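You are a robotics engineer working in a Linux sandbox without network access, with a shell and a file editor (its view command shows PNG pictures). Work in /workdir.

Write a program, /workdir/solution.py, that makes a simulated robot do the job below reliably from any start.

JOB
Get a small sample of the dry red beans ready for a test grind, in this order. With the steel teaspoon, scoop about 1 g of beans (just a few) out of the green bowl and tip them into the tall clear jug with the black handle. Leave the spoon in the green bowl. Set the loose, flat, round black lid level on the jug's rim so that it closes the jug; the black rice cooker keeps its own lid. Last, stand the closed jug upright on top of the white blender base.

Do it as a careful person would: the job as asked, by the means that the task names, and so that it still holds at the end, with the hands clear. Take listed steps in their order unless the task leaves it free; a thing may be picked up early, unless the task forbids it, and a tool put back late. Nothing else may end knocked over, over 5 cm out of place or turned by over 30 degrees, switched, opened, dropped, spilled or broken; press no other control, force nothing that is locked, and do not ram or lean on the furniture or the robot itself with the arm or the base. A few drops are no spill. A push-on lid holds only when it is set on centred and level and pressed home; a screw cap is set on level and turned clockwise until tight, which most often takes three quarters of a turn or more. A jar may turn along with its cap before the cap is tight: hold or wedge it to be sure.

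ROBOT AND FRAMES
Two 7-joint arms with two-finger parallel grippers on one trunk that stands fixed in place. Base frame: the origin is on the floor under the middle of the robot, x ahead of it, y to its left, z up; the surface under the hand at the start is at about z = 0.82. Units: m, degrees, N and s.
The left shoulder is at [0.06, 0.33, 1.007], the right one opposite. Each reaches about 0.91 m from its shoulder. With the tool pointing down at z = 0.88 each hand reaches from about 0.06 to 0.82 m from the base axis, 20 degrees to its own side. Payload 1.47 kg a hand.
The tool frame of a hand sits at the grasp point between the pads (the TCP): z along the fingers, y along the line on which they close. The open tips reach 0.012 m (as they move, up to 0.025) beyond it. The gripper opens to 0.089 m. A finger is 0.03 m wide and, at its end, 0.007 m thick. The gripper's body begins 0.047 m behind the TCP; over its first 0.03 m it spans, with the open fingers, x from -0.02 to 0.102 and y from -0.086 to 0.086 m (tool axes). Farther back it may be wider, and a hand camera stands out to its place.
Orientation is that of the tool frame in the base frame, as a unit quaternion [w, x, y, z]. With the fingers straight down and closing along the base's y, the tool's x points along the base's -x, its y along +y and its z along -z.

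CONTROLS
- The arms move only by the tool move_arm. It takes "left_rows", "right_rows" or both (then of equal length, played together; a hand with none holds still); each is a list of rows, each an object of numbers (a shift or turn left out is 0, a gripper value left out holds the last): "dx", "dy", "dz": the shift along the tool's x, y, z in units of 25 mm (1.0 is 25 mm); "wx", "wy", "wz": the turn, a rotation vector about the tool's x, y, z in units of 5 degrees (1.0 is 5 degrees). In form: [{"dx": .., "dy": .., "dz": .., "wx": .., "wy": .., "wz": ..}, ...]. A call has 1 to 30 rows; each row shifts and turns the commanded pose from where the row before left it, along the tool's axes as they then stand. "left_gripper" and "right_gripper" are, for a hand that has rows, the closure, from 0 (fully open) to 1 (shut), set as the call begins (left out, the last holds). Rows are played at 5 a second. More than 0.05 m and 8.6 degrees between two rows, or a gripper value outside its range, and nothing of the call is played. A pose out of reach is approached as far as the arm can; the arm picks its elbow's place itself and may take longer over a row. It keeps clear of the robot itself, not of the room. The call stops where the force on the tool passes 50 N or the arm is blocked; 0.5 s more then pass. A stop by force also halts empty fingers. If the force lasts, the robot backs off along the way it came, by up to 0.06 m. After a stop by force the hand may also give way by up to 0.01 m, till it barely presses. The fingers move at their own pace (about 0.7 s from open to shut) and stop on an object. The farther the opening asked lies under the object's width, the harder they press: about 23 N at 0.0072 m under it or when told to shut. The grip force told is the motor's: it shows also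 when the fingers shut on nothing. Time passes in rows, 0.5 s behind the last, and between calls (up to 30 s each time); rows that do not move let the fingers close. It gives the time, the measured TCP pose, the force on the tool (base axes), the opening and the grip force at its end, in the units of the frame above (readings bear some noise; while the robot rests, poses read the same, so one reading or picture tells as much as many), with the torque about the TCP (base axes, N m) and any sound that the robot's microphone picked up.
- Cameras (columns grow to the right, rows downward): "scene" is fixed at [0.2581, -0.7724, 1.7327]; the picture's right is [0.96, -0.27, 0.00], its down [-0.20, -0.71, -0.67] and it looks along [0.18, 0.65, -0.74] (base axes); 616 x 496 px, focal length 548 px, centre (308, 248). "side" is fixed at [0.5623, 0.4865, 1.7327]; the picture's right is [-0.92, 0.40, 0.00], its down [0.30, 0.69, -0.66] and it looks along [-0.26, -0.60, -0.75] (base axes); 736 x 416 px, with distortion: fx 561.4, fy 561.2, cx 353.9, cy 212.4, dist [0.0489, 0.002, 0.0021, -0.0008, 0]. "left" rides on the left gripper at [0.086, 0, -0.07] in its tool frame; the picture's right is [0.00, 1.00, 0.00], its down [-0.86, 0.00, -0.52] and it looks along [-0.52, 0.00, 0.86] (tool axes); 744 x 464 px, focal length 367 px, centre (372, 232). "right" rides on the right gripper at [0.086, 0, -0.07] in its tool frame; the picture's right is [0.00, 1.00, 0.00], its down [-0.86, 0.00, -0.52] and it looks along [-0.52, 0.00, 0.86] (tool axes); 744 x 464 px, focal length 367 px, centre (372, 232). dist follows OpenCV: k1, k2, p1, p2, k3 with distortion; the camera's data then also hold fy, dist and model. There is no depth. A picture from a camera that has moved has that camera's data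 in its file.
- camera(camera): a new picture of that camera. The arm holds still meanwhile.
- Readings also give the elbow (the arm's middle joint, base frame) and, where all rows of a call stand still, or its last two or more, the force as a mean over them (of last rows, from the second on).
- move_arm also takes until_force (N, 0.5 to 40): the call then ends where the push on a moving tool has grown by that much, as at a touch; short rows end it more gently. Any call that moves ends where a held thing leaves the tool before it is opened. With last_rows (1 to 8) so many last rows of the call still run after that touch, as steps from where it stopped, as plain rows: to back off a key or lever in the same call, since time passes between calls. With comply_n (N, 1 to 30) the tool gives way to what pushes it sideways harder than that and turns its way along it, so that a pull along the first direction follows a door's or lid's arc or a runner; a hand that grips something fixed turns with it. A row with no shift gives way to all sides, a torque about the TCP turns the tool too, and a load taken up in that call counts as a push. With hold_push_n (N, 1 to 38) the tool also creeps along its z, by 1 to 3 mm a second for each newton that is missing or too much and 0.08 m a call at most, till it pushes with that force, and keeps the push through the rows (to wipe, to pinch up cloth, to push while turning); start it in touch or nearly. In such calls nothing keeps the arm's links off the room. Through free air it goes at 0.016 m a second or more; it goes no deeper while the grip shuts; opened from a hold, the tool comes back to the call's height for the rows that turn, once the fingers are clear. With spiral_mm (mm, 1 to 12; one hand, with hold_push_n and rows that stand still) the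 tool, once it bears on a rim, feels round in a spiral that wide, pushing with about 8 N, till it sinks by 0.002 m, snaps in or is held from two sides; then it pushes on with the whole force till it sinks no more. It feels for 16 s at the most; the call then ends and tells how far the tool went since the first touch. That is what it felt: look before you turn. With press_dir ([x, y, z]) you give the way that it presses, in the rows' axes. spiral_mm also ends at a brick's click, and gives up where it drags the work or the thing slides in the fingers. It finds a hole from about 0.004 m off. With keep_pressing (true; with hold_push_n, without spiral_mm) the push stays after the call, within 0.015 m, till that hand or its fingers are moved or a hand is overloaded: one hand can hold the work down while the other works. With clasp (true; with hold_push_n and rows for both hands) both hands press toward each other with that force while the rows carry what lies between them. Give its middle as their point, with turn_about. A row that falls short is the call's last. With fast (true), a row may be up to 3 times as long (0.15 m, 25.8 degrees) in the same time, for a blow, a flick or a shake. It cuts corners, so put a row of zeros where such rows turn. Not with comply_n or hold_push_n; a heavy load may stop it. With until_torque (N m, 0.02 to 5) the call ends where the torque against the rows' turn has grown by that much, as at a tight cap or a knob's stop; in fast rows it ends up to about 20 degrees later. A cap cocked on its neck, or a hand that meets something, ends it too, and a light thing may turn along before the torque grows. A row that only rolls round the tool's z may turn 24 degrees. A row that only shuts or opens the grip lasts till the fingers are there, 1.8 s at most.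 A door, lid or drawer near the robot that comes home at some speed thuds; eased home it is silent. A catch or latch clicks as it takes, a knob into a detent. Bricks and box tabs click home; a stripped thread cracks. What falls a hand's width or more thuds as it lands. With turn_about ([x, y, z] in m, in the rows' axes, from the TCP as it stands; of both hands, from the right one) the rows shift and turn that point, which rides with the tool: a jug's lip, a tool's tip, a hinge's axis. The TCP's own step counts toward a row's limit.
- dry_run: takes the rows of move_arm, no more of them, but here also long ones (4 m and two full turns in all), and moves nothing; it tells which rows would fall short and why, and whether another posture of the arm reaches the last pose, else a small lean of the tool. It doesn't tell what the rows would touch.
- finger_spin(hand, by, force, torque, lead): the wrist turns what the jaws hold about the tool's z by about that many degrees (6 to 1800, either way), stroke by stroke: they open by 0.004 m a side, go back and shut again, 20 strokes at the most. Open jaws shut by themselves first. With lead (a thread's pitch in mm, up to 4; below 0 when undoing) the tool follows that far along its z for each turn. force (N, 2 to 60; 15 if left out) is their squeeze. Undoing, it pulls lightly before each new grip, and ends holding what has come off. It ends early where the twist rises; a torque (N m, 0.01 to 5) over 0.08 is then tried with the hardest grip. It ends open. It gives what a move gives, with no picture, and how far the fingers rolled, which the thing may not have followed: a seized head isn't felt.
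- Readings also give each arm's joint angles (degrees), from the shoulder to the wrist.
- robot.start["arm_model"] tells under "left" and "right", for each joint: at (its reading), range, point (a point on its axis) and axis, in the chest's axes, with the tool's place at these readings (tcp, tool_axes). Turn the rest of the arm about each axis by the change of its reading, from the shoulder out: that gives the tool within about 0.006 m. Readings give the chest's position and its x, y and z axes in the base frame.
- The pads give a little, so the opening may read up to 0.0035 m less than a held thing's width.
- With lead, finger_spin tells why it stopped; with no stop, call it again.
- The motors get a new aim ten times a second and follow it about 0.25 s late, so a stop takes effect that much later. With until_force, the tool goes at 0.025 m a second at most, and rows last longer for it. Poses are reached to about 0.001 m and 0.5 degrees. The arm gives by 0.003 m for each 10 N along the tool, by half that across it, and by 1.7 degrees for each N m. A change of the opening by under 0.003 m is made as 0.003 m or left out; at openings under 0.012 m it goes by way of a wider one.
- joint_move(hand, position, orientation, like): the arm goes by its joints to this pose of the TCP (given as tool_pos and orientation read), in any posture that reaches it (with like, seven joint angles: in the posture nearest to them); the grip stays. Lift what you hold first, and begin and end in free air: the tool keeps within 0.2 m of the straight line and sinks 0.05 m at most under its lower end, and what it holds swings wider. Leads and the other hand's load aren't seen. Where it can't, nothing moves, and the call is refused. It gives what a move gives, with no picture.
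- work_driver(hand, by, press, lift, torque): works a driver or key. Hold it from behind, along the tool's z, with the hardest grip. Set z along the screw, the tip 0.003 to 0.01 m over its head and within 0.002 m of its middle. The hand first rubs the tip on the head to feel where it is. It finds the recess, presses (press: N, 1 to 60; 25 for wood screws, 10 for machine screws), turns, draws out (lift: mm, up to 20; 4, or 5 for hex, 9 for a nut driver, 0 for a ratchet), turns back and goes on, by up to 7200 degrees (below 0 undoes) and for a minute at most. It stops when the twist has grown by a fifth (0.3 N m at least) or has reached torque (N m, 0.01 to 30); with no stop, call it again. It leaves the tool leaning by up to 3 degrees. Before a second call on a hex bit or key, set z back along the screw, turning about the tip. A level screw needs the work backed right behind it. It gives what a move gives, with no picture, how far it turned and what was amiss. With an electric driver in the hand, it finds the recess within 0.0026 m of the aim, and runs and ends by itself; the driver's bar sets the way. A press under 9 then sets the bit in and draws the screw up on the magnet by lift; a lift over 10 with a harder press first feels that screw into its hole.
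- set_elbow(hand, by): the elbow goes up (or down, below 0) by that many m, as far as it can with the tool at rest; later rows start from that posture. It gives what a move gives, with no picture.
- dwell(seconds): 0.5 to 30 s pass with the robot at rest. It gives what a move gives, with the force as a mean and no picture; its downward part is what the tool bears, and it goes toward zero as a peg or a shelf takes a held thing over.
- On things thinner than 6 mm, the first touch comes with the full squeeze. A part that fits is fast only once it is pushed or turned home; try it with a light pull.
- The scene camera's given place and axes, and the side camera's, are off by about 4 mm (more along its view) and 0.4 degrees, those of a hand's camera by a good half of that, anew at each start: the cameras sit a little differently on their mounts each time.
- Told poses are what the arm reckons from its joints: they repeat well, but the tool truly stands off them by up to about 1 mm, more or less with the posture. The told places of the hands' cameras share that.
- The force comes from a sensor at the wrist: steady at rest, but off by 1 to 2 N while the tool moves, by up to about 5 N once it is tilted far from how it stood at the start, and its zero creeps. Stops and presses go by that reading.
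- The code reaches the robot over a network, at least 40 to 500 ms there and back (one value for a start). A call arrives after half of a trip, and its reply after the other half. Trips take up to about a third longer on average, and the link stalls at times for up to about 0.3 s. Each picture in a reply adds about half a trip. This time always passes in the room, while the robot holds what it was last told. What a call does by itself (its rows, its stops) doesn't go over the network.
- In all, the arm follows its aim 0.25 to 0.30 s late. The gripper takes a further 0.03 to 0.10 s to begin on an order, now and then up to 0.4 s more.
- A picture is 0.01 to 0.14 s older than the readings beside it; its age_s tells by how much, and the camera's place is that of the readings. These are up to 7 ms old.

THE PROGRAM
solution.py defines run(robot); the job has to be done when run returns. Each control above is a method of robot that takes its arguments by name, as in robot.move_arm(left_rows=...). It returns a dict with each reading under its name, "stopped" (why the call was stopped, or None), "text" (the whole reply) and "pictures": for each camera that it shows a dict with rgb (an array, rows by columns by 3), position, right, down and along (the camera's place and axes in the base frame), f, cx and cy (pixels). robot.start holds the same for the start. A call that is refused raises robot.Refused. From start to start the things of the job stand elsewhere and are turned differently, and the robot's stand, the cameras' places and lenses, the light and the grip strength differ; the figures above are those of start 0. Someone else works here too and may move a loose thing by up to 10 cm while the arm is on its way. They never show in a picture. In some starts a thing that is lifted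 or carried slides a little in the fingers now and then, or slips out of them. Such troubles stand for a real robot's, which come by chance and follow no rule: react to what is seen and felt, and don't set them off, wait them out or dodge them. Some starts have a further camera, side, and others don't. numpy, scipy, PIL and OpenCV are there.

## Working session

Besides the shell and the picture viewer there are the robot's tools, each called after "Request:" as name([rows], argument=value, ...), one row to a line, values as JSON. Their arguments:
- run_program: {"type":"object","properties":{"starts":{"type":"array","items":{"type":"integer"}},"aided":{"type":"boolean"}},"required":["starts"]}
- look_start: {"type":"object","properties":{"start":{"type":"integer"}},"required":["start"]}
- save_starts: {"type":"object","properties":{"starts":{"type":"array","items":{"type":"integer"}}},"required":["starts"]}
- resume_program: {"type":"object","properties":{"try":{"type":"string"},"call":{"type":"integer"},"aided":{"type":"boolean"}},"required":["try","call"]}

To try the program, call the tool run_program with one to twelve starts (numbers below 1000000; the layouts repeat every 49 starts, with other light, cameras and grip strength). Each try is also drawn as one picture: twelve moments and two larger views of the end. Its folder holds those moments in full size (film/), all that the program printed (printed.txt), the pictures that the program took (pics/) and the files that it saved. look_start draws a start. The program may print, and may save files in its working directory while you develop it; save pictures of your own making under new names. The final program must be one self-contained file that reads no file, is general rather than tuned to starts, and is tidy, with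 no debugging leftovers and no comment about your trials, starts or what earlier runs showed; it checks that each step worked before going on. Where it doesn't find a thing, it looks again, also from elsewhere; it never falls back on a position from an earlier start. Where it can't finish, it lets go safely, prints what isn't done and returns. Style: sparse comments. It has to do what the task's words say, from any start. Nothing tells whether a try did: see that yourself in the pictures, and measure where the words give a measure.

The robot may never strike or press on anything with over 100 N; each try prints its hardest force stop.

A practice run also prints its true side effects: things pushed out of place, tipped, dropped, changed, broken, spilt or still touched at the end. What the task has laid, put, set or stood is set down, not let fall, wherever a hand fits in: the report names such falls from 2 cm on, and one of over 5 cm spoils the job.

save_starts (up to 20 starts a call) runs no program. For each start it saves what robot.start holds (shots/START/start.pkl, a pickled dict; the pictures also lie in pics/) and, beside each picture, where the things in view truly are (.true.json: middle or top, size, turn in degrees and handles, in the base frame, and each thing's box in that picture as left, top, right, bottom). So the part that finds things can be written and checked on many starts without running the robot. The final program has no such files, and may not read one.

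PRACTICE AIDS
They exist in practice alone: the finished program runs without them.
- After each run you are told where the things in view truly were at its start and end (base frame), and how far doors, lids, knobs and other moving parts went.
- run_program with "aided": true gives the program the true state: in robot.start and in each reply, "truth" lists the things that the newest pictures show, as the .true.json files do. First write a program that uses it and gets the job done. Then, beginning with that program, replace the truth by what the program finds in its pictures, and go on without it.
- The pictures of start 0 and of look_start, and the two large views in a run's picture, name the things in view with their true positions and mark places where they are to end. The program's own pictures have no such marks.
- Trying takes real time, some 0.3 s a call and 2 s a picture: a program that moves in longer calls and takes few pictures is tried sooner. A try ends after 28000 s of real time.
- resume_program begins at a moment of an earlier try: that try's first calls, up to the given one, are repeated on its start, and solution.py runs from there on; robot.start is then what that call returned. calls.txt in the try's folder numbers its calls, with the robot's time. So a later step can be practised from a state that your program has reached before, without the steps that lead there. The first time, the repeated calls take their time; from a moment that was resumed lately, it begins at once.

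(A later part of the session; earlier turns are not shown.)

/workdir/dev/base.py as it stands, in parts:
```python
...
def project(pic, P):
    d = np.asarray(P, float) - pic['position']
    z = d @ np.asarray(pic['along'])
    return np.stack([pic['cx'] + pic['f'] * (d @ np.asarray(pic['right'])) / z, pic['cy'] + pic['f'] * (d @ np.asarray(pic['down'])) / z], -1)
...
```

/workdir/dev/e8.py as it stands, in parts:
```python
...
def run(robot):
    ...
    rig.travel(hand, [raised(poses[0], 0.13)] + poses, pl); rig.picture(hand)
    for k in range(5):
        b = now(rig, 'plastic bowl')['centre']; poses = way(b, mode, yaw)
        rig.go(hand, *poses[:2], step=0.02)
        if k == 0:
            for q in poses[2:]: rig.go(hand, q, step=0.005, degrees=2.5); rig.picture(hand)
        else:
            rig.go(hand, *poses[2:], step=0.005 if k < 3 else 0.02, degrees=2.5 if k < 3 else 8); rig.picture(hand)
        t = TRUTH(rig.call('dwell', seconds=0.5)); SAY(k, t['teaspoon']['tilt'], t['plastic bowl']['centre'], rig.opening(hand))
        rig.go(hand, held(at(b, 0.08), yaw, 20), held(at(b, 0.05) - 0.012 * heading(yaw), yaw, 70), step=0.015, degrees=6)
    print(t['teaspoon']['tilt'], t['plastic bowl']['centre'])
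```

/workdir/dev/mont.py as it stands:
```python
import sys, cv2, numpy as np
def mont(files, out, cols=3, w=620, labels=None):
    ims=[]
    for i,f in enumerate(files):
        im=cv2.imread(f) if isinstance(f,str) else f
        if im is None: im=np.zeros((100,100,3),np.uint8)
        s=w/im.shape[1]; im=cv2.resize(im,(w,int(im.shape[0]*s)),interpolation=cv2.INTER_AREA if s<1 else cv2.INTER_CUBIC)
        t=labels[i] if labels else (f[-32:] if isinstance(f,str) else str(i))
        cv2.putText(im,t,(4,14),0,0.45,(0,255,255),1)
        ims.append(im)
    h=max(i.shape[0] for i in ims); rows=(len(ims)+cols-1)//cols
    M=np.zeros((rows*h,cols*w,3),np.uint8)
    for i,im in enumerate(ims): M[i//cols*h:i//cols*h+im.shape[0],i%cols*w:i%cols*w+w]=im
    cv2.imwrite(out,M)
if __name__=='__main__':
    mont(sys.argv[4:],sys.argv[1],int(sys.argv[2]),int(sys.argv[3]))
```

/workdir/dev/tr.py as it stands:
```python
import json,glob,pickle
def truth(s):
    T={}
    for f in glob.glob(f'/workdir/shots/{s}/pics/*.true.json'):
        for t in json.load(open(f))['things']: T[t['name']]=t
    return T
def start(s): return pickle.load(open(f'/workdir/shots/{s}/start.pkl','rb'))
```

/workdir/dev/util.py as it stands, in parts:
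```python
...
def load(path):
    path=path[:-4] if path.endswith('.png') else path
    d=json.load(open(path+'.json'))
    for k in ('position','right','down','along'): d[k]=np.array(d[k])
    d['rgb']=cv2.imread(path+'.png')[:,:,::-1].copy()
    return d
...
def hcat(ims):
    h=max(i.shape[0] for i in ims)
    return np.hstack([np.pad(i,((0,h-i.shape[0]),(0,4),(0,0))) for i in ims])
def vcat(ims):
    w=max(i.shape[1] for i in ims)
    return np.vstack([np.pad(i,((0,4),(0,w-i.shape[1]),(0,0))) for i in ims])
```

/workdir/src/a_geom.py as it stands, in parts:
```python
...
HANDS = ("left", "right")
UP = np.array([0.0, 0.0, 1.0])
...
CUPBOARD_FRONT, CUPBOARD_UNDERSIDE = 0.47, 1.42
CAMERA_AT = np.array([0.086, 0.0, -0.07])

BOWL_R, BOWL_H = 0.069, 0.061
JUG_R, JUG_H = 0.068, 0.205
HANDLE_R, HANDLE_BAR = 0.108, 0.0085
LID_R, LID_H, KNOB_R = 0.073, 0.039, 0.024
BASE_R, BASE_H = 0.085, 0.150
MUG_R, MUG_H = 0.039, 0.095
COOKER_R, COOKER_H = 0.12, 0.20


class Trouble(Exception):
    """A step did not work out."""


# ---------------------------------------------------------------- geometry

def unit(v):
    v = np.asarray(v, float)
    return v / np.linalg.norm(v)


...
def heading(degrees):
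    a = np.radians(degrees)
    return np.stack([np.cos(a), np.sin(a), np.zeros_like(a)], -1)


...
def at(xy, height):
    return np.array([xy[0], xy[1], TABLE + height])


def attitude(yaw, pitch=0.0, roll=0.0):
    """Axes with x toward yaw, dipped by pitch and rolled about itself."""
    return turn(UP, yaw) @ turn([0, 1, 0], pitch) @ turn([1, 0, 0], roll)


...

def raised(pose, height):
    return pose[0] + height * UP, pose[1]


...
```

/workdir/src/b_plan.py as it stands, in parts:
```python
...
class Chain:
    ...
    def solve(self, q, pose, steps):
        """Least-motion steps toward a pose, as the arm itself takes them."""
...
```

View /workdir/tmp/m.png

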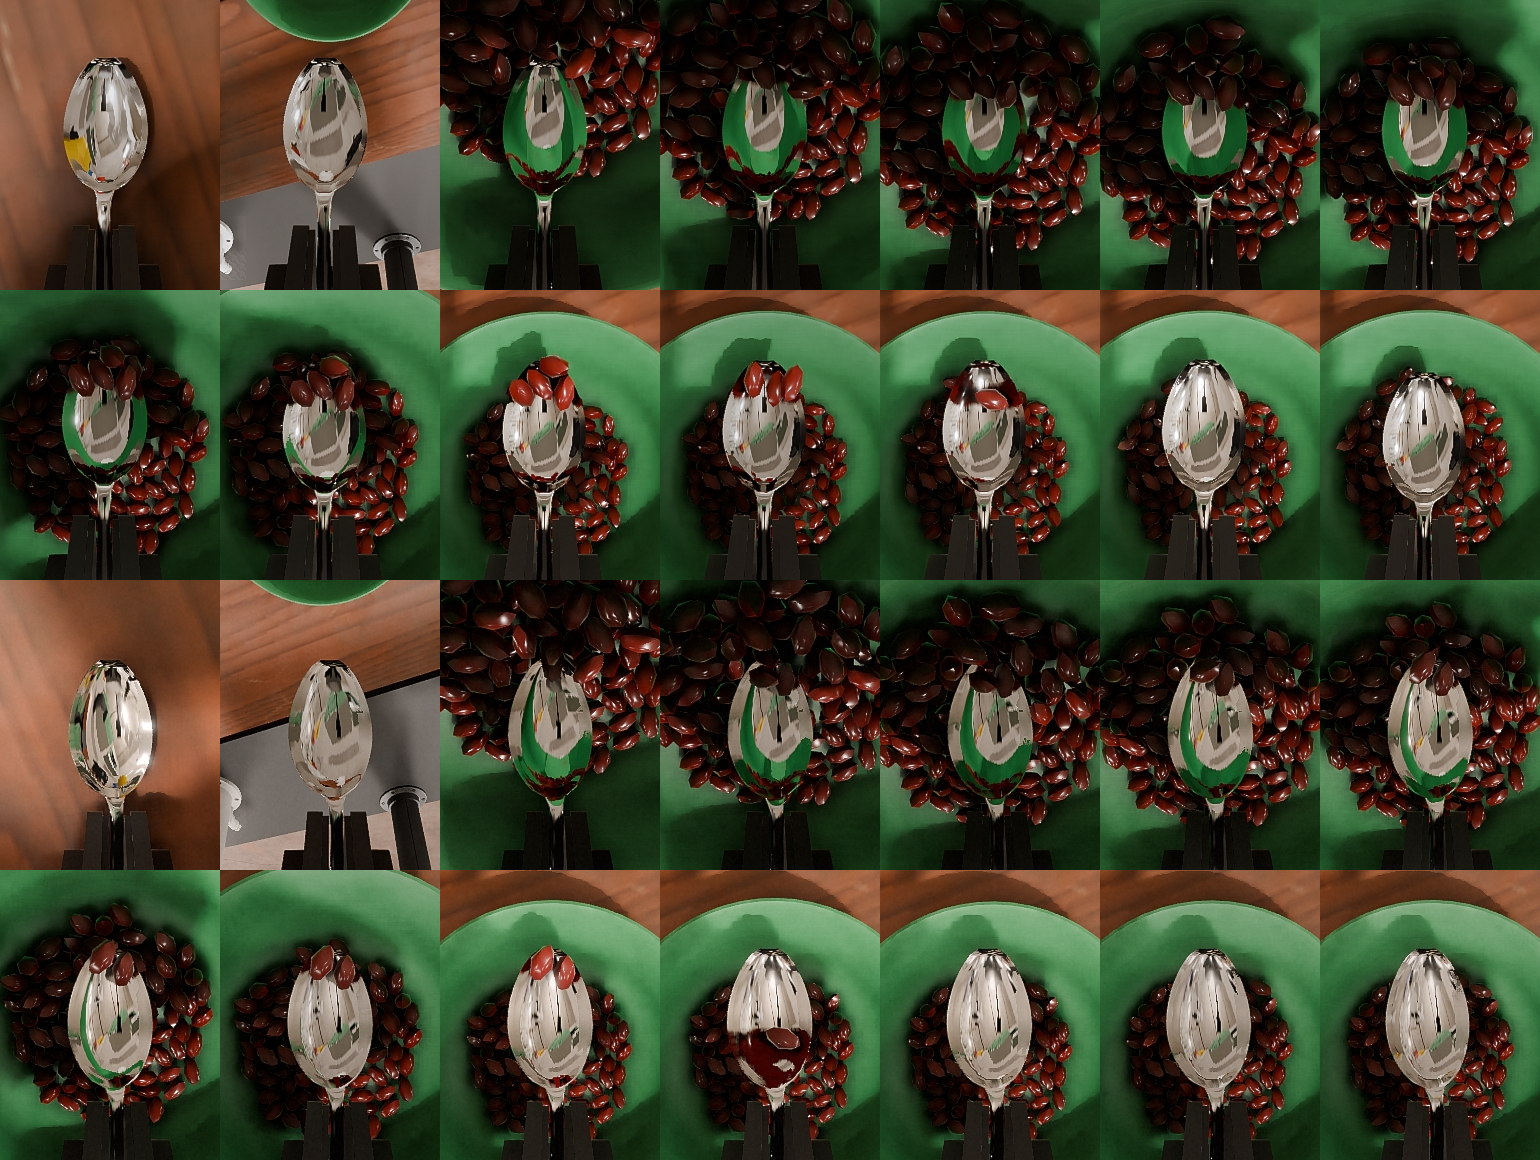

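```bash
cd /workdir && cut -c1-190 runs/013_start98/log.txt | sed -n '9,19p'; cut -c1-190 runs/013_start49/log.txt | sed -n '13,17p'
```

```text
  [9] 17.1 move_ r n=20  p=[0.3903, -0.1775, 1.0757] z=[-0.01, -0.02, -1.0] w=0.0037/22.5 F=[-0.1, 0.5, -1.1] T=[-0.13, -0.01, -0.01] q=[72, -28, -36, 120, -17, 85, -139]  
  [10] 23.7 move_ r n=29  p=[0.4485, -0.7505, 1.12] z=[0.0, -0.0, -1.0] w=0.0037/23.1 F=[0.6, 0.6, -0.8] T=[-0.13, 0.12, 0.01] q=[93, -42, -102, 59, -42, 106, -166]  
  [11] 25.5 dwell r n=0 {'seconds': 1} p=[0.4481, -0.7506, 1.1204] z=[0.0, -0.0, -1.0] w=0.0037/22.8 F=[-0.21, 0.06, -1.18] T=[-0.06, 0.0, 0.0] q=[93, -41, -102, 59, -42, 105, -166]  
  [12] 27.2 dwell r n=0 {'seconds': 1} p=[0.4481, -0.7506, 1.1204] z=[0.0, -0.0, -1.0] w=0.0037/22.8 F=[-0.27, 0.05, -1.18] T=[-0.06, 0.02, 0.0] q=[93, -41, -102, 59, -42, 105, -166]  
  [13] 29.0 dwell r n=0 {'seconds': 1} p=[0.4481, -0.7506, 1.1204] z=[0.0, -0.0, -1.0] w=0.0037/22.6 F=[-0.27, 0.04, -1.17] T=[-0.04, 0.04, 0.0] q=[93, -41, -102, 59, -42, 105, -166]  
  [14] 34.5 move_ r n=25  p=[0.451, -0.72, 1.1312] z=[0.7, -0.58, 0.42] w=0.0037/22.4 F=[0.8, -2.3, 3.8] T=[0.22, 0.63, 0.17] q=[-44, 24, -4, 135, -7, -94, -175]  
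  [15] 36.8 dwell r n=0 {'seconds': 1.5} p=[0.451, -0.7201, 1.1311] z=[0.7, -0.58, 0.42] w=0.0037/22.9 F=[0.82, -2.67, 3.58] T=[0.16, 0.6, 0.23] q=[-44, 24, -4, 135, -7, -94, -175]  
  [16] 39.3 move_ r n=15  p=[0.4492, -0.7498, 1.1204] z=[0.69, -0.59, -0.42] w=0.0037/22.0 F=[0.5, -1.6, 2.3] T=[0.36, 0.49, 0.11] q=[-38, -6, -24, 126, -78, -19, -114]  
  [17] 41.0 dwell r n=0 {'seconds': 1} p=[0.4493, -0.7497, 1.1203] z=[0.69, -0.59, -0.42] w=0.0037/22.4 F=[0.67, -1.38, 2.42] T=[0.34, 0.5, 0.08] q=[-38, -6, -24, 126, -78, -19, -114]  
  [18] 42.8 dwell r n=0 {'seconds': 1} p=[0.4493, -0.7497, 1.1202] z=[0.69, -0.59, -0.42] w=0.0037/22.5 F=[0.69, -1.37, 2.43] T=[0.35, 0.5, 0.08] q=[-38, -6, -24, 126, -78, -19, -114]  
  [19] 44.6 dwell r n=0 {'seconds': 1} p=[0.4493, -0.7497, 1.1202] z=[0.69, -0.59, -0.42] w=0.0037/22.8 F=[0.69, -1.39, 2.42] T=[0.36, 0.51, 0.09] q=[-38, -6, -24, 126, -78, -19, -114]  
  [13] 25.5 dwell r n=0 {'seconds': 1} p=[0.4482, -0.7502, 1.122] z=[0.01, -0.0, -1.0] w=0.0035/25.5 F=[0.12, -0.05, -1.06] T=[-0.03, 0.05, -0.01] q=[93, -42, -101, 59, -43, 106, -166]  
  [14] 30.9 move_ r n=25  p=[0.4507, -0.7201, 1.1298] z=[0.7, -0.58, 0.42] w=0.0035/25.4 F=[-2.1, -5.6, 0.3] T=[-0.28, 0.27, 0.75] q=[-44, 25, -5, 135, -7, -95, -175]  
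  [15] 33.0 dwell r n=0 {'seconds': 1.5} p=[0.4504, -0.7201, 1.1308] z=[0.7, -0.58, 0.42] w=0.0035/25.2 F=[-2.15, -5.4, 0.17] T=[-0.28, 0.27, 0.76] q=[-44, 24, -5, 135, -7, -94, -175]  
  [16] 35.3 move_ r n=15  p=[0.4506, -0.7504, 1.1193] z=[0.7, -0.58, -0.42] w=0.0032/25.6 F=[-2.5, -2.8, -0.4] T=[0.18, -0.09, 0.51] q=[-39, -5, -23, 125, -81, -19, -111]  
  [17] 36.9 dwell r n=0 {'seconds': 1} p=[0.4508, -0.7502, 1.1195] z=[0.7, -0.58, -0.42] w=0.0035/25.5 F=[-2.47, -2.8, -0.27] T=[0.19, -0.08, 0.5] q=[-39, -5, -23, 125, -81, -19, -112]  
```

```bash
cd /workdir
python dev/mont.py tmp/m.png 4 480 $(for s in 1 3 6 7 10 12 14 17; do echo shots/$s/pics/000_left.png shots/$s/pics/000_right.png; done)
```

```text
(no output)
```

View /workdir/tmp/m.png

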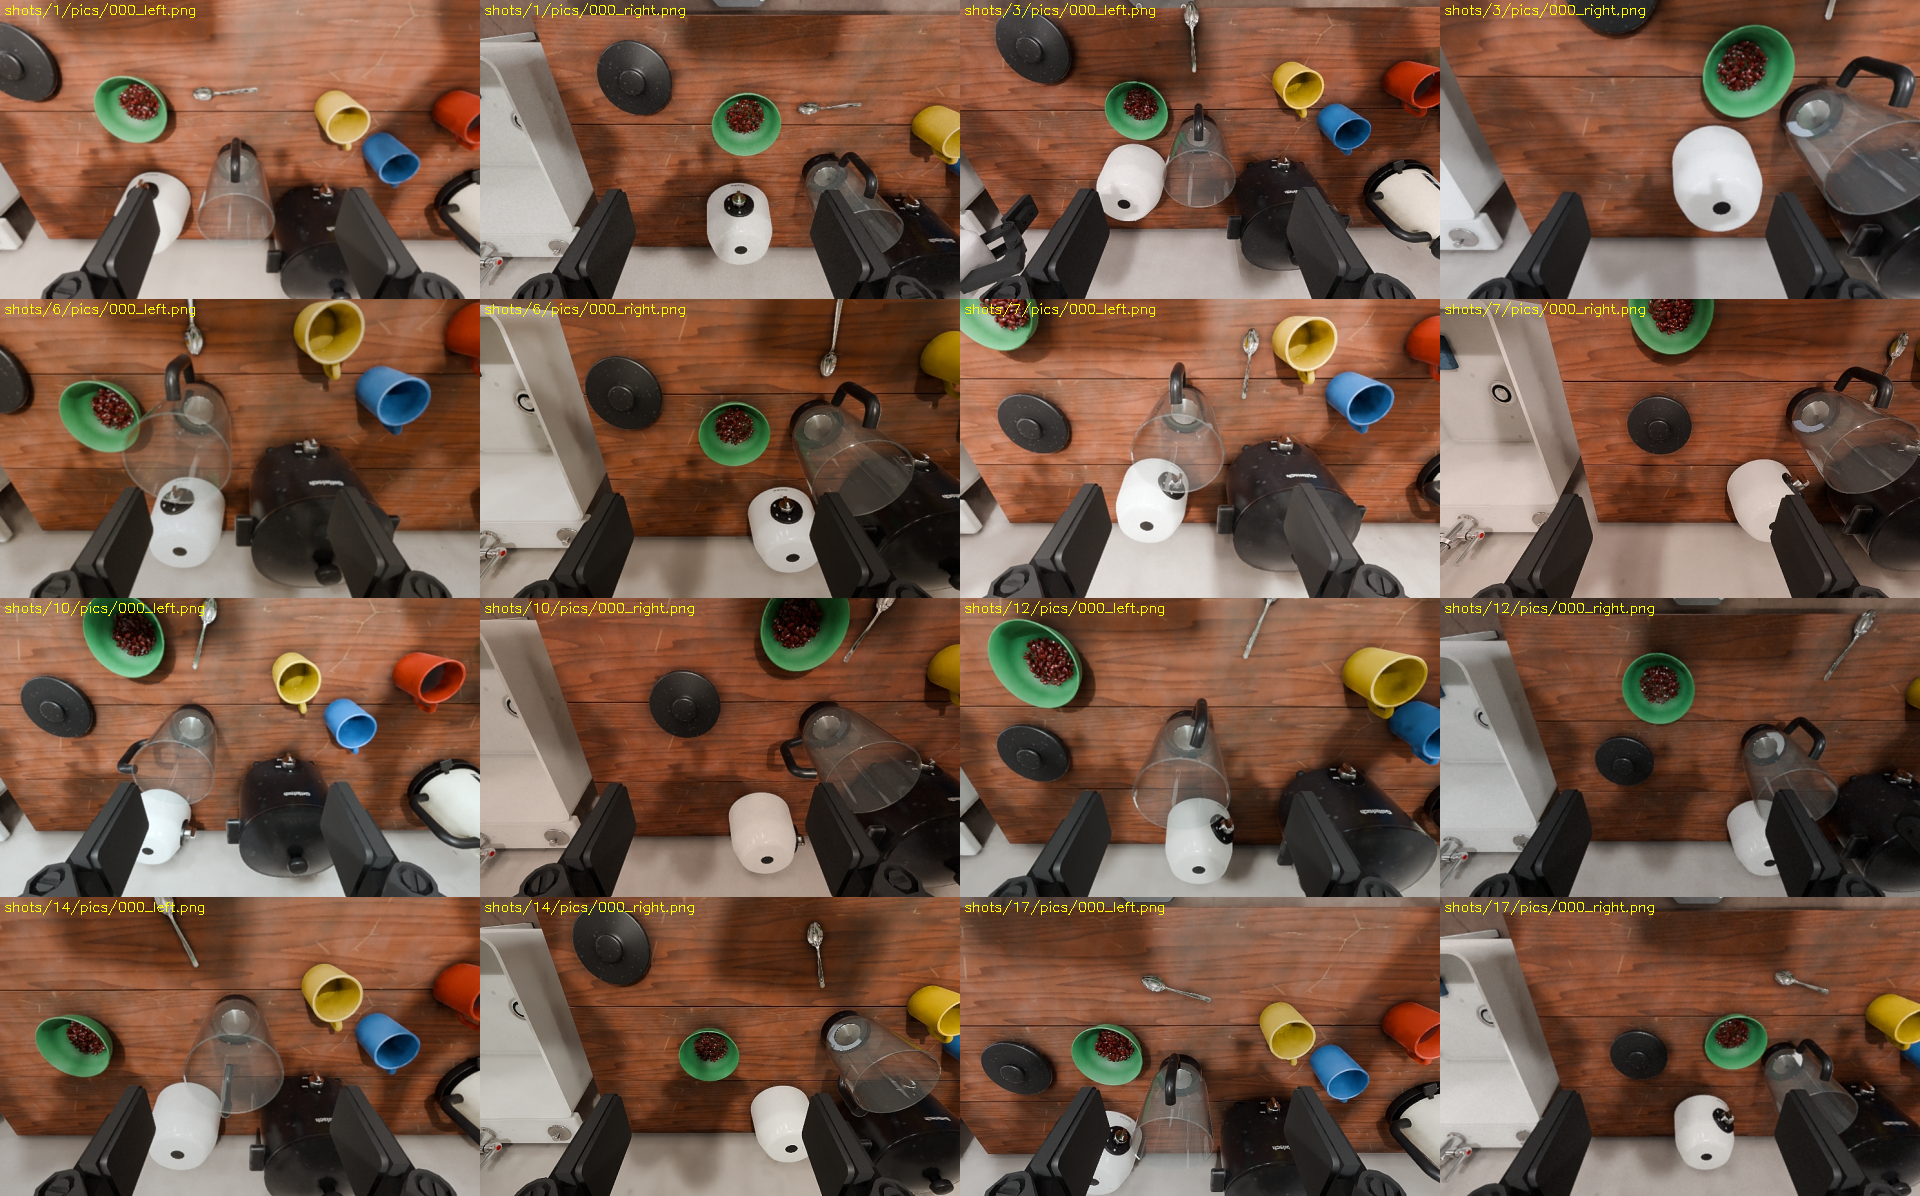

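```bash
cd /workdir && cat shots/3/pics/000_left.json; cat > tmp/t3.py <<'EOF'
exec(open('/workdir/dev/util.py').read())
out={k:[] for k in ('lid','base','bowl','wood5','wood50','wood95','cone','ring','handle','finger')}
for s in range(52):
    T=truth(s)
    for c in ('left','right'):
        p=load(f'shots/{s}/pics/000_{c}.png'); im=cv2.GaussianBlur(p['rgb'].astype(np.float32),(0,0),0.8)
        def S(P):
            uv=project(p,np.array(P)).astype(int); ok=(uv[:,0]>0)&(uv[:,0]<743)&(uv[:,1]>0)&((uv[:,1]<285)|((abs(uv[:,0]-372)<120)&(uv[:,1]<460)))
            return im[uv[ok,1],uv[ok,0]] if ok.mean()>0.7 else None
        a=np.linspace(0,6.28,40); ring=lambda c,r,z: np.c_[c[0]+r*np.cos(a),c[1]+r*np.sin(a),0*a+0.82+z]
        j=T['blender jug']; y=np.radians(j['yaw']); h=np.array([np.cos(y),np.sin(y)]); jc=np.array(j['centre'][:2])-0.025*h
        for k,P in (('lid',ring(T['blender lid']['centre'],0.05,0.02)),('base',ring(T['blender']['centre'],0.035,0.15)),('bowl',ring(T['plastic bowl']['centre'],0.058,0.061)),('cone',ring(jc,0.014,0.03)),('ring',ring(jc,0.04,0.03)),('handle',[[*(jc+0.108*h),z] for z in np.linspace(0.93,0.99,9)])):
            v=S(P)
            if v is not None: out[k].append(np.median(v,0))
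        out['finger'].append(np.median(im[370:400,170:200].reshape(-1,3),0))
        w=im[:250].reshape(-1,3); q=(w[:,0]-w[:,1])/(w[:,0]+w[:,1]+12); w=w[(q>0.11)&(w[:,1]>w[:,2])]; o=np.argsort(w[:,0])
        for k,f in (('wood5',.03),('wood50',.5),('wood95',.97)): out[k].append(w[o[int(f*len(o))-50:int(f*len(o))+50]].mean(0))
for k,v in out.items():
    v=np.array(v); r,g,b=v.T; P=lambda x,n=2: np.percentile(x,[0,5,50,95,100]).round(n)
    print(k,len(v),'r',P(r,0),'rg',P((r-g)/(r+g+12)),'rb',P((r-b)/(r+b+12)))
EOF
python tmp/t3.py
```

```text
{"position": [0.1828, 0.1746, 1.3804], "right": [0.0006, 1.0, 0.0034], "down": [0.8566, -0.0024, 0.516], "along": [0.516, 0.0026, -0.8566], "f": 367.0, "cx": 372.0, "cy": 232.0, "age_s": 0.085}lid 81 r [21. 24. 38. 56. 73.] rg [-0.01  0.    0.04  0.08  0.1 ] rb [-0.01  0.01  0.09  0.16  0.2 ]
base 52 r [124. 132. 182. 230. 254.] rg [-0.03 -0.01  0.02  0.05  0.06] rb [-0.03 -0.01  0.04  0.1   0.14]
bowl 95 r [ 28.  32.  57. 101. 130.] rg [-0.5  -0.44 -0.35 -0.2  -0.08] rb [-0.28 -0.2  -0.08  0.04  0.14]
wood5 104 r [24. 31. 49. 69. 96.] rg [0.19 0.21 0.29 0.33 0.35] rb [0.25 0.33 0.48 0.56 0.6 ]
wood50 104 r [ 85.  90. 122. 164. 201.] rg [0.18 0.19 0.23 0.27 0.31] rb [0.31 0.33 0.41 0.49 0.54]
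wood95 104 r [118. 130. 167. 199. 247.] rg [0.18 0.19 0.23 0.27 0.3 ] rb [0.29 0.31 0.42 0.51 0.54]
cone 102 r [ 58.  75. 114. 155. 180.] rg [-0.03 -0.01  0.03  0.06  0.11] rb [-0.    0.02  0.09  0.14  0.23]
ring 99 r [ 48.  55.  85. 119. 145.] rg [-0.02 -0.01  0.05  0.12  0.16] rb [-0.01  0.02  0.11  0.21  0.29]
handle 97 r [ 7. 12. 27. 63. 79.] rg [0.   0.06 0.14 0.21 0.25] rb [0.03 0.07 0.2  0.31 0.37]
finger 104 r [19. 21. 30. 48. 55.] rg [0.01 0.02 0.06 0.1  0.14] rb [0.02 0.04 0.12 0.19 0.24]
```

```bash
cd /workdir && cat > tmp/t4.py <<'EOF'
exec(open('/workdir/dev/util.py').read())
# median start picture of the fingers and overlay of a box model
ims=np.array([cv2.imread(f'shots/{s}/pics/000_{c}.png')[250:464,60:330] for s in range(52) for c in ('left','right')])
med=np.median(ims,0).astype(np.uint8)
cam=dict(position=np.array([0.086,0,-0.07]),right=np.array([0,1.,0]),down=np.array([-0.857,0,-0.515]),along=np.array([-0.515,0,0.857]),f=367.,cx=372.,cy=232.)
def draw(im,off,S,o,tip):
    im=cv2.resize(im,None,fx=S,fy=S,interpolation=cv2.INTER_CUBIC); im=(255*(im/255.)**0.5).astype(np.uint8)
    for s in (-1,1):
        B=np.array([[x,s*(o/2+y),z] for x in (-.015,.015) for y in (0,.007) for z in (tip-.041,tip)])
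        uv=(project(cam,B)-off)*S
        for i in range(8):
            for j in range(i):
                if bin(i^j).count('1')==1: cv2.line(im,tuple(uv[i].astype(int)),tuple(uv[j].astype(int)),(0,255,255),1)
    return im
a=draw(med,[60,250],3,0.0888,0.012)
b=draw(cv2.imread('shots/3/pics/000_left.png')[250:464,60:330],[60,250],3,0.0888,0.012)
c=draw(cv2.imread('runs/008_start49/pics/006_right.png')[250:464,237:507],[237,250],3,0.0296,0.0235)
d=draw(cv2.imread('runs/010_start8/pics/022_left.png')[250:464,237:507],[237,250],3,0.0082,0.0245)
cv2.imwrite('tmp/m.png',vcat([hcat([a,b]),hcat([c,d])]))
s=start(3); print(s['left_tool_pos'],s['left_orientation'])
from scipy.spatial.transform import Rotation as Ro
for n in (3,4,5):
  s=start(n); w,x,y,z=s['left_orientation']; R=Ro.from_quat([x,y,z,w]).as_matrix(); p=s['pictures']['left']; print(R.T@(np.array(p['position'])-s['left_tool_pos']),R.T@p['along'],p['f'],p.keys())
EOF
python tmp/t4.py
```

```text
[0.2686, 0.1743, 1.3097] [-0.001, 0.0, 1.0, 0.002]
[ 0.0859  0.0006 -0.0705] [-0.5177 -0.0008  0.8556] 367.0 dict_keys(['position', 'right', 'down', 'along', 'f', 'cx', 'cy', 'age_s', 'rgb'])
[ 0.0857 -0.0003 -0.0706] [-0.5168 -0.0005  0.8561] 367.0 dict_keys(['position', 'right', 'down', 'along', 'f', 'cx', 'cy', 'age_s', 'rgb'])
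[ 0.0856 -0.0006 -0.0706] [-0.5159 -0.0012  0.8567] 367.0 dict_keys(['position', 'right', 'down', 'along', 'f', 'cx', 'cy', 'age_s', 'rgb'])
```

View /workdir/tmp/m.png

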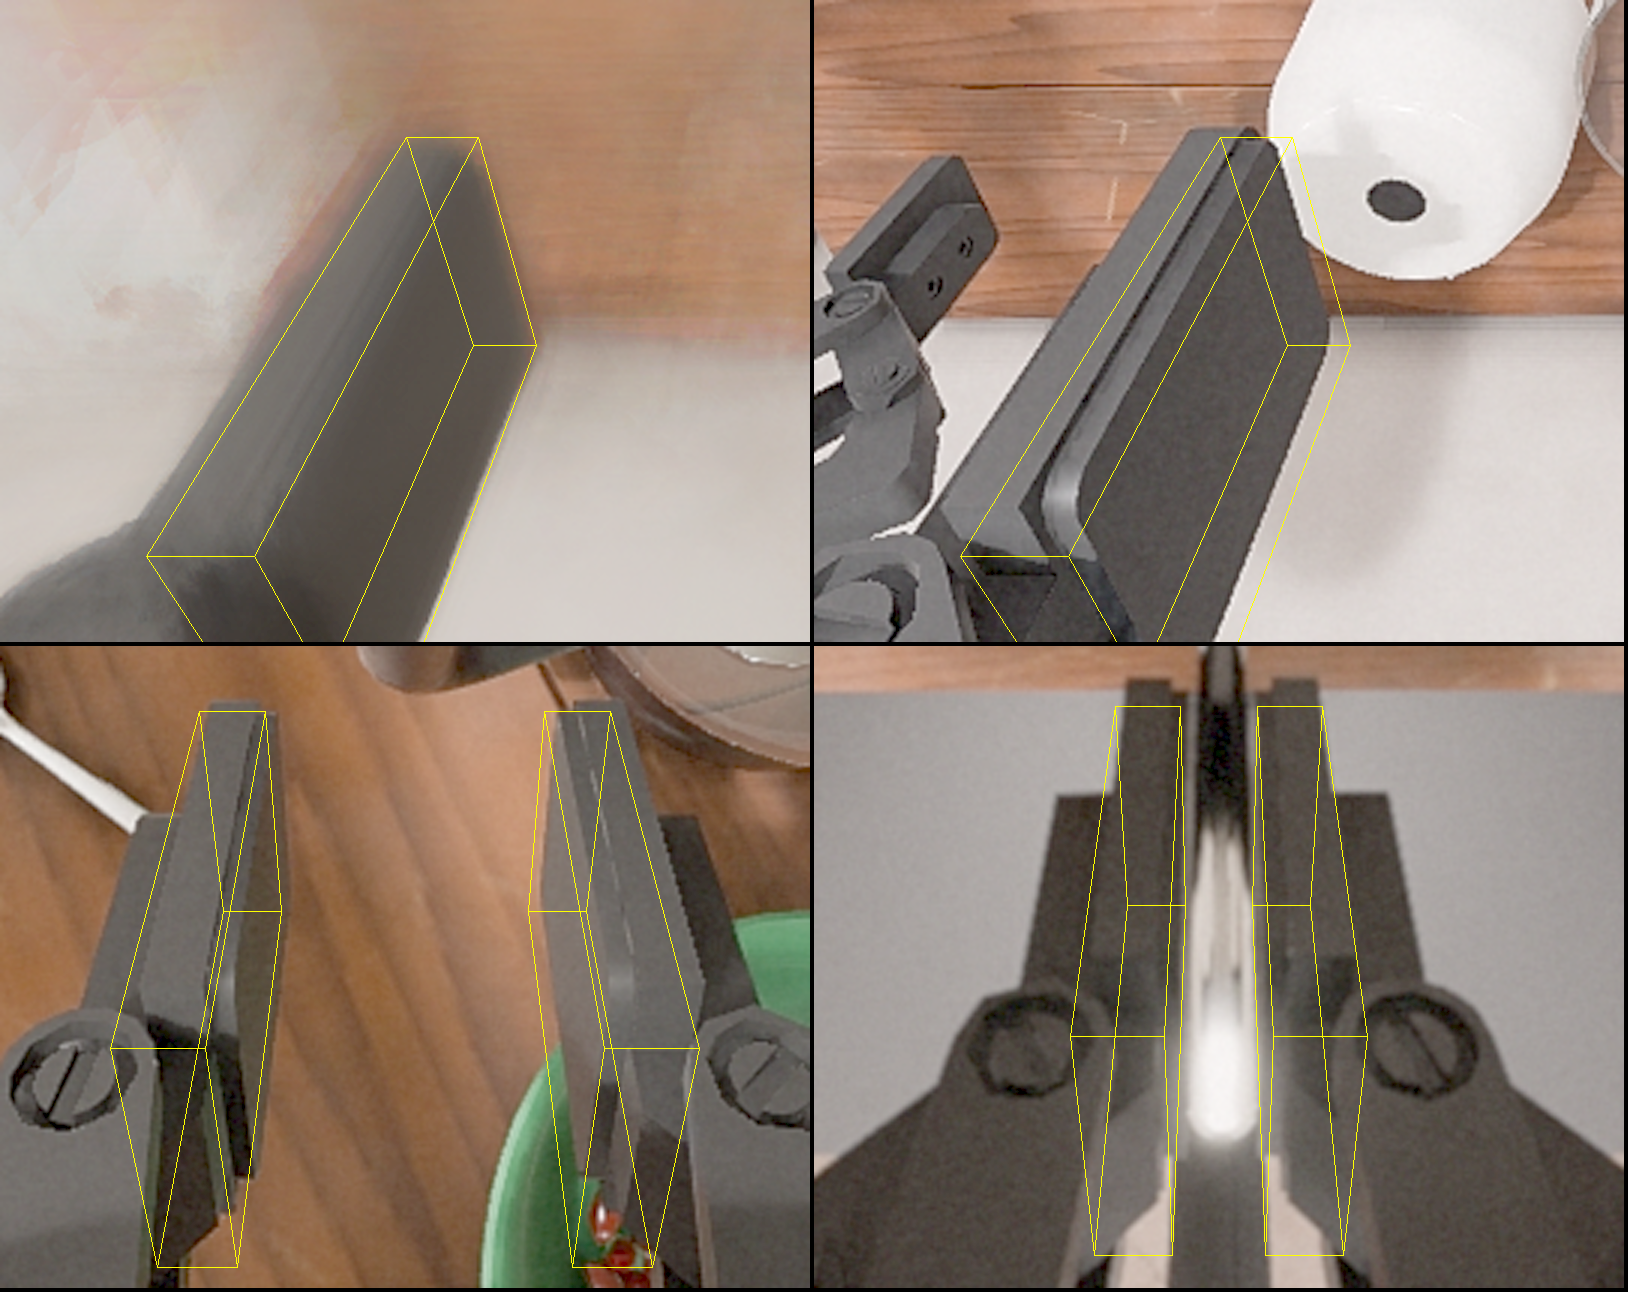

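```bash
cd /workdir && cat > src/d_see.py <<'EOF'
# ---------------------------------------------------------------- pictures

def ramp(value, zero, one):
    return np.clip((value - zero) / (one - zero), 0, 1)


def box(xs, ys, zs):
    return np.array([[x, y, z] for x in xs for y in ys for z in zs])


def finger_boxes(opening):
    tip, y = finger_tip(opening), opening / 2
    knuckle = box((-0.016, 0.016), (y + 0.002, y + 0.022), (tip - 0.06, tip - 0.038))
    one = [box((-0.015, 0.015), (y, y + 0.007), (tip - 0.045, tip)), box((-0.01, 0.01), (y, y + 0.0135), (tip - 0.05, tip - 0.008)),
           np.r_[knuckle, box((-0.014, 0.014), (0.01, 0.054 + 0.39 * opening), (-0.05, -0.045))]]
    return [corners * [1, side, 1] for corners in one for side in (-1, 1)]


class Picture:
    """A hand camera's picture as maps of colour classes; what the robot hides or the picture misses reads as NaN."""

    def __init__(self, data, opening, offset=np.zeros(3), balls=()):
        self.axes = Rotation.from_matrix(np.array([data["right"], data["down"], data["along"]]).T).as_matrix()
        tool = self.axes @ CAMERA_AXES.T
        self.tool = np.array(data["position"]) - tool @ CAMERA_AT, tool
        self.eye = np.array(data["position"]) + tool @ offset
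        self.f, self.centre, self.opening = data["f"], np.array([data["cx"], data["cy"]]) - 0.5, opening
        rgb = cv2.GaussianBlur(np.asarray(data["rgb"], np.float32), (0, 0), 0.7)
        self.hidden = np.zeros(rgb.shape[:2], np.uint8)
        for corners in finger_boxes(opening):
            cv2.fillConvexPoly(self.hidden, cv2.convexHull(self.pixels(self.tool[0] + corners @ tool.T).astype(np.int32)), 1)
        self.hidden = cv2.dilate(self.hidden, np.ones((5, 5), np.uint8))
        for *centre, radius in balls:
            depth = (centre - self.eye) @ self.axes[:, 2]
            if depth > radius + 0.01:
                size = self.f * radius * np.linalg.norm(centre - self.eye) / depth ** 2
                cv2.circle(self.hidden, tuple(self.pixels(np.array(centre)).astype(int).tolist()), int(size), 1, -1)
        self.maps = self.classes(rgb)
        self.maps["finger"] = 1 - ramp(self.maps["light"], 0.3, 0.9)
        self.maps["bare"] = self.maps["rgb"].copy()
        for name in self.maps.keys() - {"finger", "bare"}:
            self.maps[name][self.hidden > 0] = np.nan

    @staticmethod
    def classes(rgb):
        r, g, b = np.moveaxis(rgb, 2, 0)
        warm, yellow = (r - g) / (r + g + 12), (g - b) / (g + b + 12)
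        wood = (warm > 0.15) & (yellow > 0.05)
        scale = float(np.clip(np.median(r[wood]), 85, 200)) if wood.mean() > 0.05 else 120.0
        light, chroma = rgb.max(2) / scale, np.maximum(np.abs(warm), 0.7 * np.abs(yellow))
        grey = ramp(chroma, 0.19, 0.08)
        return {"rgb": rgb / scale, "light": light, "grey": grey, "pale": (b + 0.5 * g) / scale,
                "black": ramp(np.ptp(rgb, axis=2) / scale, 0.22, 0.11) * ramp(light, 1.0, 0.6),
                "white": ramp(chroma, 0.13, 0.07) * ramp(light, 0.55, 0.85),
                "green": ramp((g - np.maximum(r, b)) / (g + 20), 0.03, 0.13),
                "yellow": ramp(yellow, 0.1, 0.2) * ramp(np.abs(warm - 0.03), 0.14, 0.09) * ramp(light, 0.3, 0.5),
                "blue": ramp((b - r) / (b + r + 20), 0.08, 0.2) * ramp((b - g) / (b + g + 20), 0, 0.05),
                "red": ramp(warm, 0.36, 0.44) * ramp(light, 0.4, 0.6)}

    def pixels(self, points):
        c = (points - self.eye) @ self.axes
        return np.where(c[..., 2:] > 0.005, self.centre + self.f * c[..., :2] / np.maximum(c[..., 2:], 0.005), -9e3).clip(-9e3, 9e3)

    def read(self, name, points):
        image = self.maps[name]
        where = self.pixels(points).astype(np.float32).reshape(len(points), -1, 2)
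        values = cv2.remap(image, where, None, cv2.INTER_LINEAR, borderValue=(np.nan,) * 4)
        return values.reshape(points.shape[:-1] + image.shape[2:])

    def edges(self, kind, points, normals, reach):
        """For each point: how far along its normal the edge of that kind lies, and how clear it is (NaN: out of sight)."""
        pixel = (np.linalg.norm(points - self.eye, axis=1) / self.f)[:, None]
        spread = np.linspace(-1, 1, 41)
        offsets = spread * (reach + 1.5 * pixel)
        look = lambda name, shift: self.read(name, points[:, None] + (offsets + shift)[..., None] * normals[:, None])
        if kind == "ridge":
            wide = 0.0022 + 1.5 * pixel
            clear = response = (look("pale", 0) - np.maximum(look("pale", -wide), look("pale", wide))) / 0.12
        else:
            colours = "bare" if kind == "finger" else "rgb"
            jump = np.abs(look(colours, -pixel) - look(colours, pixel)).sum(2)
            clear = (look(kind, -2.2 * pixel) - look(kind, 2.2 * pixel)) * (5 if kind == "light" else 1.5) * ramp(jump, 0.03, 0.15)
            response = np.clip(clear, 0, 0.7) * np.sqrt(jump)
        response = np.nan_to_num(response).clip(0) * (1 - 0.4 * spread ** 2)
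        rows, best = np.arange(len(points)), response.argmax(1)
        near = np.abs(offsets - offsets[rows, best, None]) <= np.maximum(1.2 * pixel, 0.06 * reach)
        weight = near * (response - 0.6 * response.max(1, keepdims=True)).clip(0) + 1e-9
        found = np.nan_to_num(clear[rows, best]).clip(0, 1)
        return (weight * offsets).sum(1) / weight.sum(1), np.where(np.isnan(clear[:, 20]), np.nan, found)


# ---------------------------------------------------------------- shapes: edges to expect, in a thing's own frame

def along_curve(points, tangents, eye):
    normals = np.cross(points - eye, tangents)
    return points, normals / np.linalg.norm(normals, axis=1, keepdims=True)


def outline(profile, eye, count=60):
    """Silhouette of a round body given by rings of (radius, height)."""
    out = heading(np.arange(count) * 360.0 / count)
    radius, height = np.array(profile).T
    ring = np.argmax((radius - (out @ eye)[:, None]) / np.maximum(eye[2] - height, 1e-4), 1)
    return along_curve(radius[ring, None] * out + height[ring, None] * UP, np.cross(UP, out), eye)


def resampled(corners, count):
    corners = np.array(corners, float)
    length = np.r_[0, np.cumsum(np.linalg.norm(np.diff(corners, axis=0), axis=1))]
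    points = np.stack([np.interp(np.linspace(0, length[-1], count + 1), length, c) for c in corners.T], 1)
    steps = np.diff(points, axis=0)
    return points[:-1] + steps / 2, steps / np.linalg.norm(steps, axis=1, keepdims=True)


def handle_edges(eye):
    middle, tangents = resampled([(r, 0, z) for r, z in HANDLE_LINE], 30)
    rays = (middle - eye) / np.linalg.norm(middle - eye, axis=1, keepdims=True)
    middle, across = along_curve(middle, tangents, eye)
    use = np.abs(np.sum(rays * tangents, 1)) < 0.95
    normals = np.r_[across[use], -across[use]]
    return np.tile(middle[use], (2, 1)) + HANDLE_BAR * normals, normals


def spoon_edges(eye):
    x, half, z = np.array(SPOON_SHAPE).T
    return [("grey", *along_curve(*resampled(np.r_[np.c_[x, -half, z], np.c_[x, half, z][::-1], [[x[0], -half[0], z[0]]]], 110), eye))]


def finger_edges(opening, eye):
    tip, y = finger_tip(opening), opening / 2
    lines = [[(0.015, y + 0.007, tip - 0.03), (0.015, y + 0.007, tip - 0.004)], [(0.0143, y + 0.006, tip - 0.0007), (0.0143, y + 0.003, tip - 0.0007)],
             [(0.011, y, tip), (-0.011, y, tip)], [(-0.015, y, tip - 0.004), (-0.015, y, tip - 0.03)]]
    points, tangents = map(np.concatenate, zip(*[resampled(line, count) for line, count in zip(lines, (12, 5, 12, 12))]))
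    mirror = np.array([1, -1, 1])
    return [("finger", *along_curve(np.r_[points, points * mirror], np.r_[tangents, -tangents * mirror], eye))]


def jug_edges(eye, closed=False, handle=True):
    edges = [("grey", *outline([(0.053, 0.0), (0.053, 0.03)], eye, 24))]
    if closed:
        edges += [("black", *outline([(r, z + LID_SEAT) for r, z in LID_SHAPE], eye))]
    else:
        edges += [("ridge", *outline([(0.0665, JUG_H)], eye, 72)), ("light", *outline([CONE], eye, 24))]
    return edges + [("black", *handle_edges(eye))] * handle


EDGES = {"bowl": lambda eye: [("green", *outline(BOWL_SHAPE, eye))],
         "lid": lambda eye: [("black", *outline(LID_SHAPE, eye))],
         "base": lambda eye: [("white", *outline(BASE_SHAPE, eye, 48)), ("black", *outline([DRIVE], eye, 24))],
         "spoon": spoon_edges, "jug": jug_edges, "closed jug": lambda eye: jug_edges(eye, True)}

SLIDES = (0.03, 0.03, 0, 0, 0, 0)
SLIDES_AND_TURNS = (0.03, 0.03, 0, 0, 0, 0.3)


def fit(edges, pose, pictures, freedom=SLIDES, reaches=(0.012, 0.007, 0.004, 0.002, 0.001), blocked=None):
    """Move a shape onto its edges in the pictures. Freedom: how far it may shift and turn, in its own axes.

    Returns the pose, the share of its edges in sight that were found, and the share in sight in the best picture.
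    """
    (p, r), freedom, moved = pose, np.array(freedom, float), np.zeros(6)
    for reach in reaches:
        rows, in_sight = [], 0.0
        for picture in pictures:
            seen = []
            for kind, points, normals in edges(r.T @ (picture.eye - p)):
                world = p + points @ r.T
                miss, clear = picture.edges(kind, world, normals @ r.T, reach)
                if blocked:
                    clear[blocked(world, picture.eye)] = np.nan
                noise = 0.0003 + 0.0035 * np.linalg.norm(world - picture.eye, axis=1)
                seen.append(np.c_[normals, np.cross(points, normals), miss, clear, noise])
            seen = np.concatenate(seen)
            rows.append(seen[~np.isnan(seen[:, 7])])
            in_sight = max(in_sight, len(rows[-1]) / len(seen))
        rows = np.concatenate(rows)
        if len(rows) < 8:
            return (p, r), 0.0, 0.0
        slope, (miss, clear, noise), step = rows[:, :6] * freedom, rows[:, 6:].T, np.zeros(6)
        for scale in (1.0, 0.5, 0.25, 0.25):
            weight = 0.2 * clear / (1 + ((miss - slope @ step) / (scale * reach + 0.5 * noise)) ** 2) ** 2 / noise ** 2
            step = np.linalg.solve(slope.T * weight @ slope + np.eye(6), slope.T * weight @ miss - moved)
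        moved += step
        p, r = p + r @ (freedom * step)[:3], r @ Rotation.from_rotvec((freedom * step)[3:]).as_matrix()
    found = (clear > 0.3) & (np.abs(miss - slope @ step) < 0.0004 + noise)
    return (p, r), float(np.average(found, weights=1 / noise)), in_sight


def camera_offset(pictures):
    """Where a hand's camera truly sits on its mount, told by the fingers in its pictures."""
    offsets, weights = [np.zeros(3)], [1e-4]
    for picture in pictures:
        (p, r), found, _ = fit(lambda eye: finger_edges(picture.opening, eye), picture.tool, [picture],
                               (0.003, 0.003, 0.003, 0, 0, 0), (0.006, 0.003, 0.0015, 0.0005, 0.0003))
        offsets.append(r.T @ (picture.tool[0] - p))
        weights.append(found ** 4)
    return np.average(offsets, 0, weights)


EOF
python - <<'EOF'
s=open('/workdir/src/a_geom.py').read()
a=s.index('CAMERA_AT ='); b=s.index('class Trouble')
s=s[:a]+'''CAMERA_AT = np.array([0.086, 0.0, -0.07])
CAMERA_AXES = np.array([[0.0, -0.8563, -0.5165], [1.0, 0.0, 0.0], [0.0, -0.5165, 0.8563]])

# Sizes in m. Round things are rings of (radius, height); the spoon is (length, half width, height) as it lies.
BOWL_R, BOWL_H = 0.069, 0.061
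BOWL_SHAPE = [(0.036, 0.0), (0.057, 0.02), (0.062, 0.03), (0.065, 0.04), (BOWL_R, BOWL_H)]
JUG_R, JUG_H, CONE = 0.068, 0.205, (0.028, 0.03)
HANDLE_R, HANDLE_BAR = 0.108, 0.0085
HANDLE_LINE = [(0.078, 0.182), (0.095, 0.18), (0.105, 0.173), (HANDLE_R, 0.162), (HANDLE_R, 0.105), (0.103, 0.093), (0.075, 0.079)]
LID_R, LID_H, KNOB_R, LID_SEAT = 0.073, 0.039, 0.026, 0.193
LID_SHAPE = [(LID_R, 0.012), (LID_R, 0.018), (0.06, 0.023), (KNOB_R, LID_H)]
BASE_R, BASE_H, DRIVE = 0.085, 0.150, (0.015, 0.15)
BASE_SHAPE = [(BASE_R, 0.005), (0.08, 0.06), (0.066, 0.14), (0.055, BASE_H)]
SPOON_SHAPE = [(-0.069, 0.002, 0.004), (-0.065, 0.0045, 0.003), (-0.05, 0.005, 0.002), (-0.02, 0.004, 0.006), (0.018, 0.0025, 0.0115),
               (0.024, 0.003, 0.0115), (0.028, 0.008, 0.0105), (0.035, 0.0128, 0.009), (0.044, 0.0145, 0.0085),
               (0.054, 0.013, 0.0085), (0.063, 0.009, 0.0085), (0.069, 0.003, 0.0085)]
MUG_R, MUG_H = 0.039, 0.095
COOKER_R, COOKER_H = 0.12, 0.20


'''+s[b:]
s=s.replace('def raised(','def finger_tip(opening):\n    return 0.025 - 1.65 * opening ** 2\n\n\ndef raised(')
open('/workdir/src/a_geom.py','w').write(s)
EOF
cat > dev/lib.py <<'EOF'
import sys, os, glob, json, pickle, time, warnings
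os.chdir('/workdir')
for _f in sorted(glob.glob('/workdir/src/*.py')): exec(compile(open(_f).read(), _f, 'exec'))
sys.path.insert(0, '/workdir/dev')
from tr import truth, start
np.set_printoptions(precision=4, suppress=True, linewidth=170)
def hcat(ims):
    h = max(i.shape[0] for i in ims); return np.hstack([np.pad(i, ((0, h - i.shape[0]), (0, 3), (0, 0))) for i in ims])
def vcat(ims):
    w = max(i.shape[1] for i in ims); return np.vstack([np.pad(i, ((0, 3), (0, w - i.shape[1]), (0, 0))) for i in ims])
def grid(ims, cols): return vcat([hcat(ims[i:i + cols]) for i in range(0, len(ims), cols)])
def loadpic(path):
    path = path[:-4] if path.endswith('.png') else path
    d = json.load(open(path + '.json')); d['rgb'] = cv2.imread(path + '.png')[:, :, ::-1].copy(); return d
NAMES = {'bowl': 'plastic bowl', 'lid': 'blender lid', 'base': 'blender', 'spoon': 'teaspoon', 'jug': 'blender jug'}
def true_pose(T, name):
    t = T[NAMES[name]]; c = np.array(t['centre'][:2])
    if name == 'jug': c = c - 0.025 * heading(t['yaw'])[:2]
    return at(c, 0), attitude(t['yaw'])
def overlay(pic, rgb, edges, pose, size=400, reach=0.002, gamma=0.7, label=None):
    p, r = pose; G = edges(r.T @ (pic.eye - p))
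    uv = np.concatenate([pic.pixels(p + P @ r.T) for _, P, _ in G]); uv = uv[(uv[:, 0] > -50) & (uv[:, 0] < 800) & (uv[:, 1] > -50) & (uv[:, 1] < 520)]
    if not len(uv): return np.zeros((size, size, 3), np.uint8)
    c = (uv.max(0) + uv.min(0)) / 2; h = np.ptp(uv, axis=0).max() / 2 * 1.1 + 4; S = size / 2 / h
    M = np.array([[S, 0, size / 2 - S * c[0]], [0, S, size / 2 - S * c[1]]])
    im = cv2.warpAffine((255 * (rgb[:, :, ::-1] / 255.) ** gamma).astype(np.uint8), M, (size, size), flags=cv2.INTER_CUBIC)
    for k, P, N in G:
        W = p + P @ r.T; m, cl = pic.edges(k, W, N @ r.T, reach)
        for u, c_ in zip(pic.pixels(W) @ M[:, :2].T + M[:, 2], cl):
            cv2.circle(im, tuple(np.round(u).astype(int).tolist()), 1, (255, 128, 0) if np.isnan(c_) else (0, 255, 255) if c_ > 0.3 else (255, 0, 255), -1)
    if label: cv2.putText(im, label, (3, 13), 0, 0.42, (255, 255, 255), 1)
    return im
EOF
cat > tmp/t5.py <<'EOF'
exec(open('/workdir/dev/lib.py').read())
O=[];ims=[];F=[]
for s in range(52):
    st=start(s)
    for h in HANDS:
        pic=Picture(st['pictures'][h],st[h+'_gripper_width'])
        E=lambda eye: finger_edges(pic.opening,eye)
        pose,found,_=fit(E,pic.tool,[pic],(0.003,0.003,0.003,0,0,0),(0.006,0.003,0.0015,0.0005,0.0003))
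        O.append(camera_offset([pic])); F.append(found)
        if s<3: ims.append(overlay(pic,st['pictures'][h]['rgb'],E,pose,800,0.0005)[230:570])
O=np.array(O)*1000; print(O.mean(0),O.std(0),np.abs(O).max(0),np.percentile(F,[0,5,50,100]))
cv2.imwrite('tmp/m.png',grid(ims,2))
EOF
python tmp/t5.py
```

```text
[-1.0758 -0.0035  0.4116] [1.6557 1.3786 2.2722] [4.7649 4.1985 7.0761] [0.4532 0.511  0.7643 1.    ]
```

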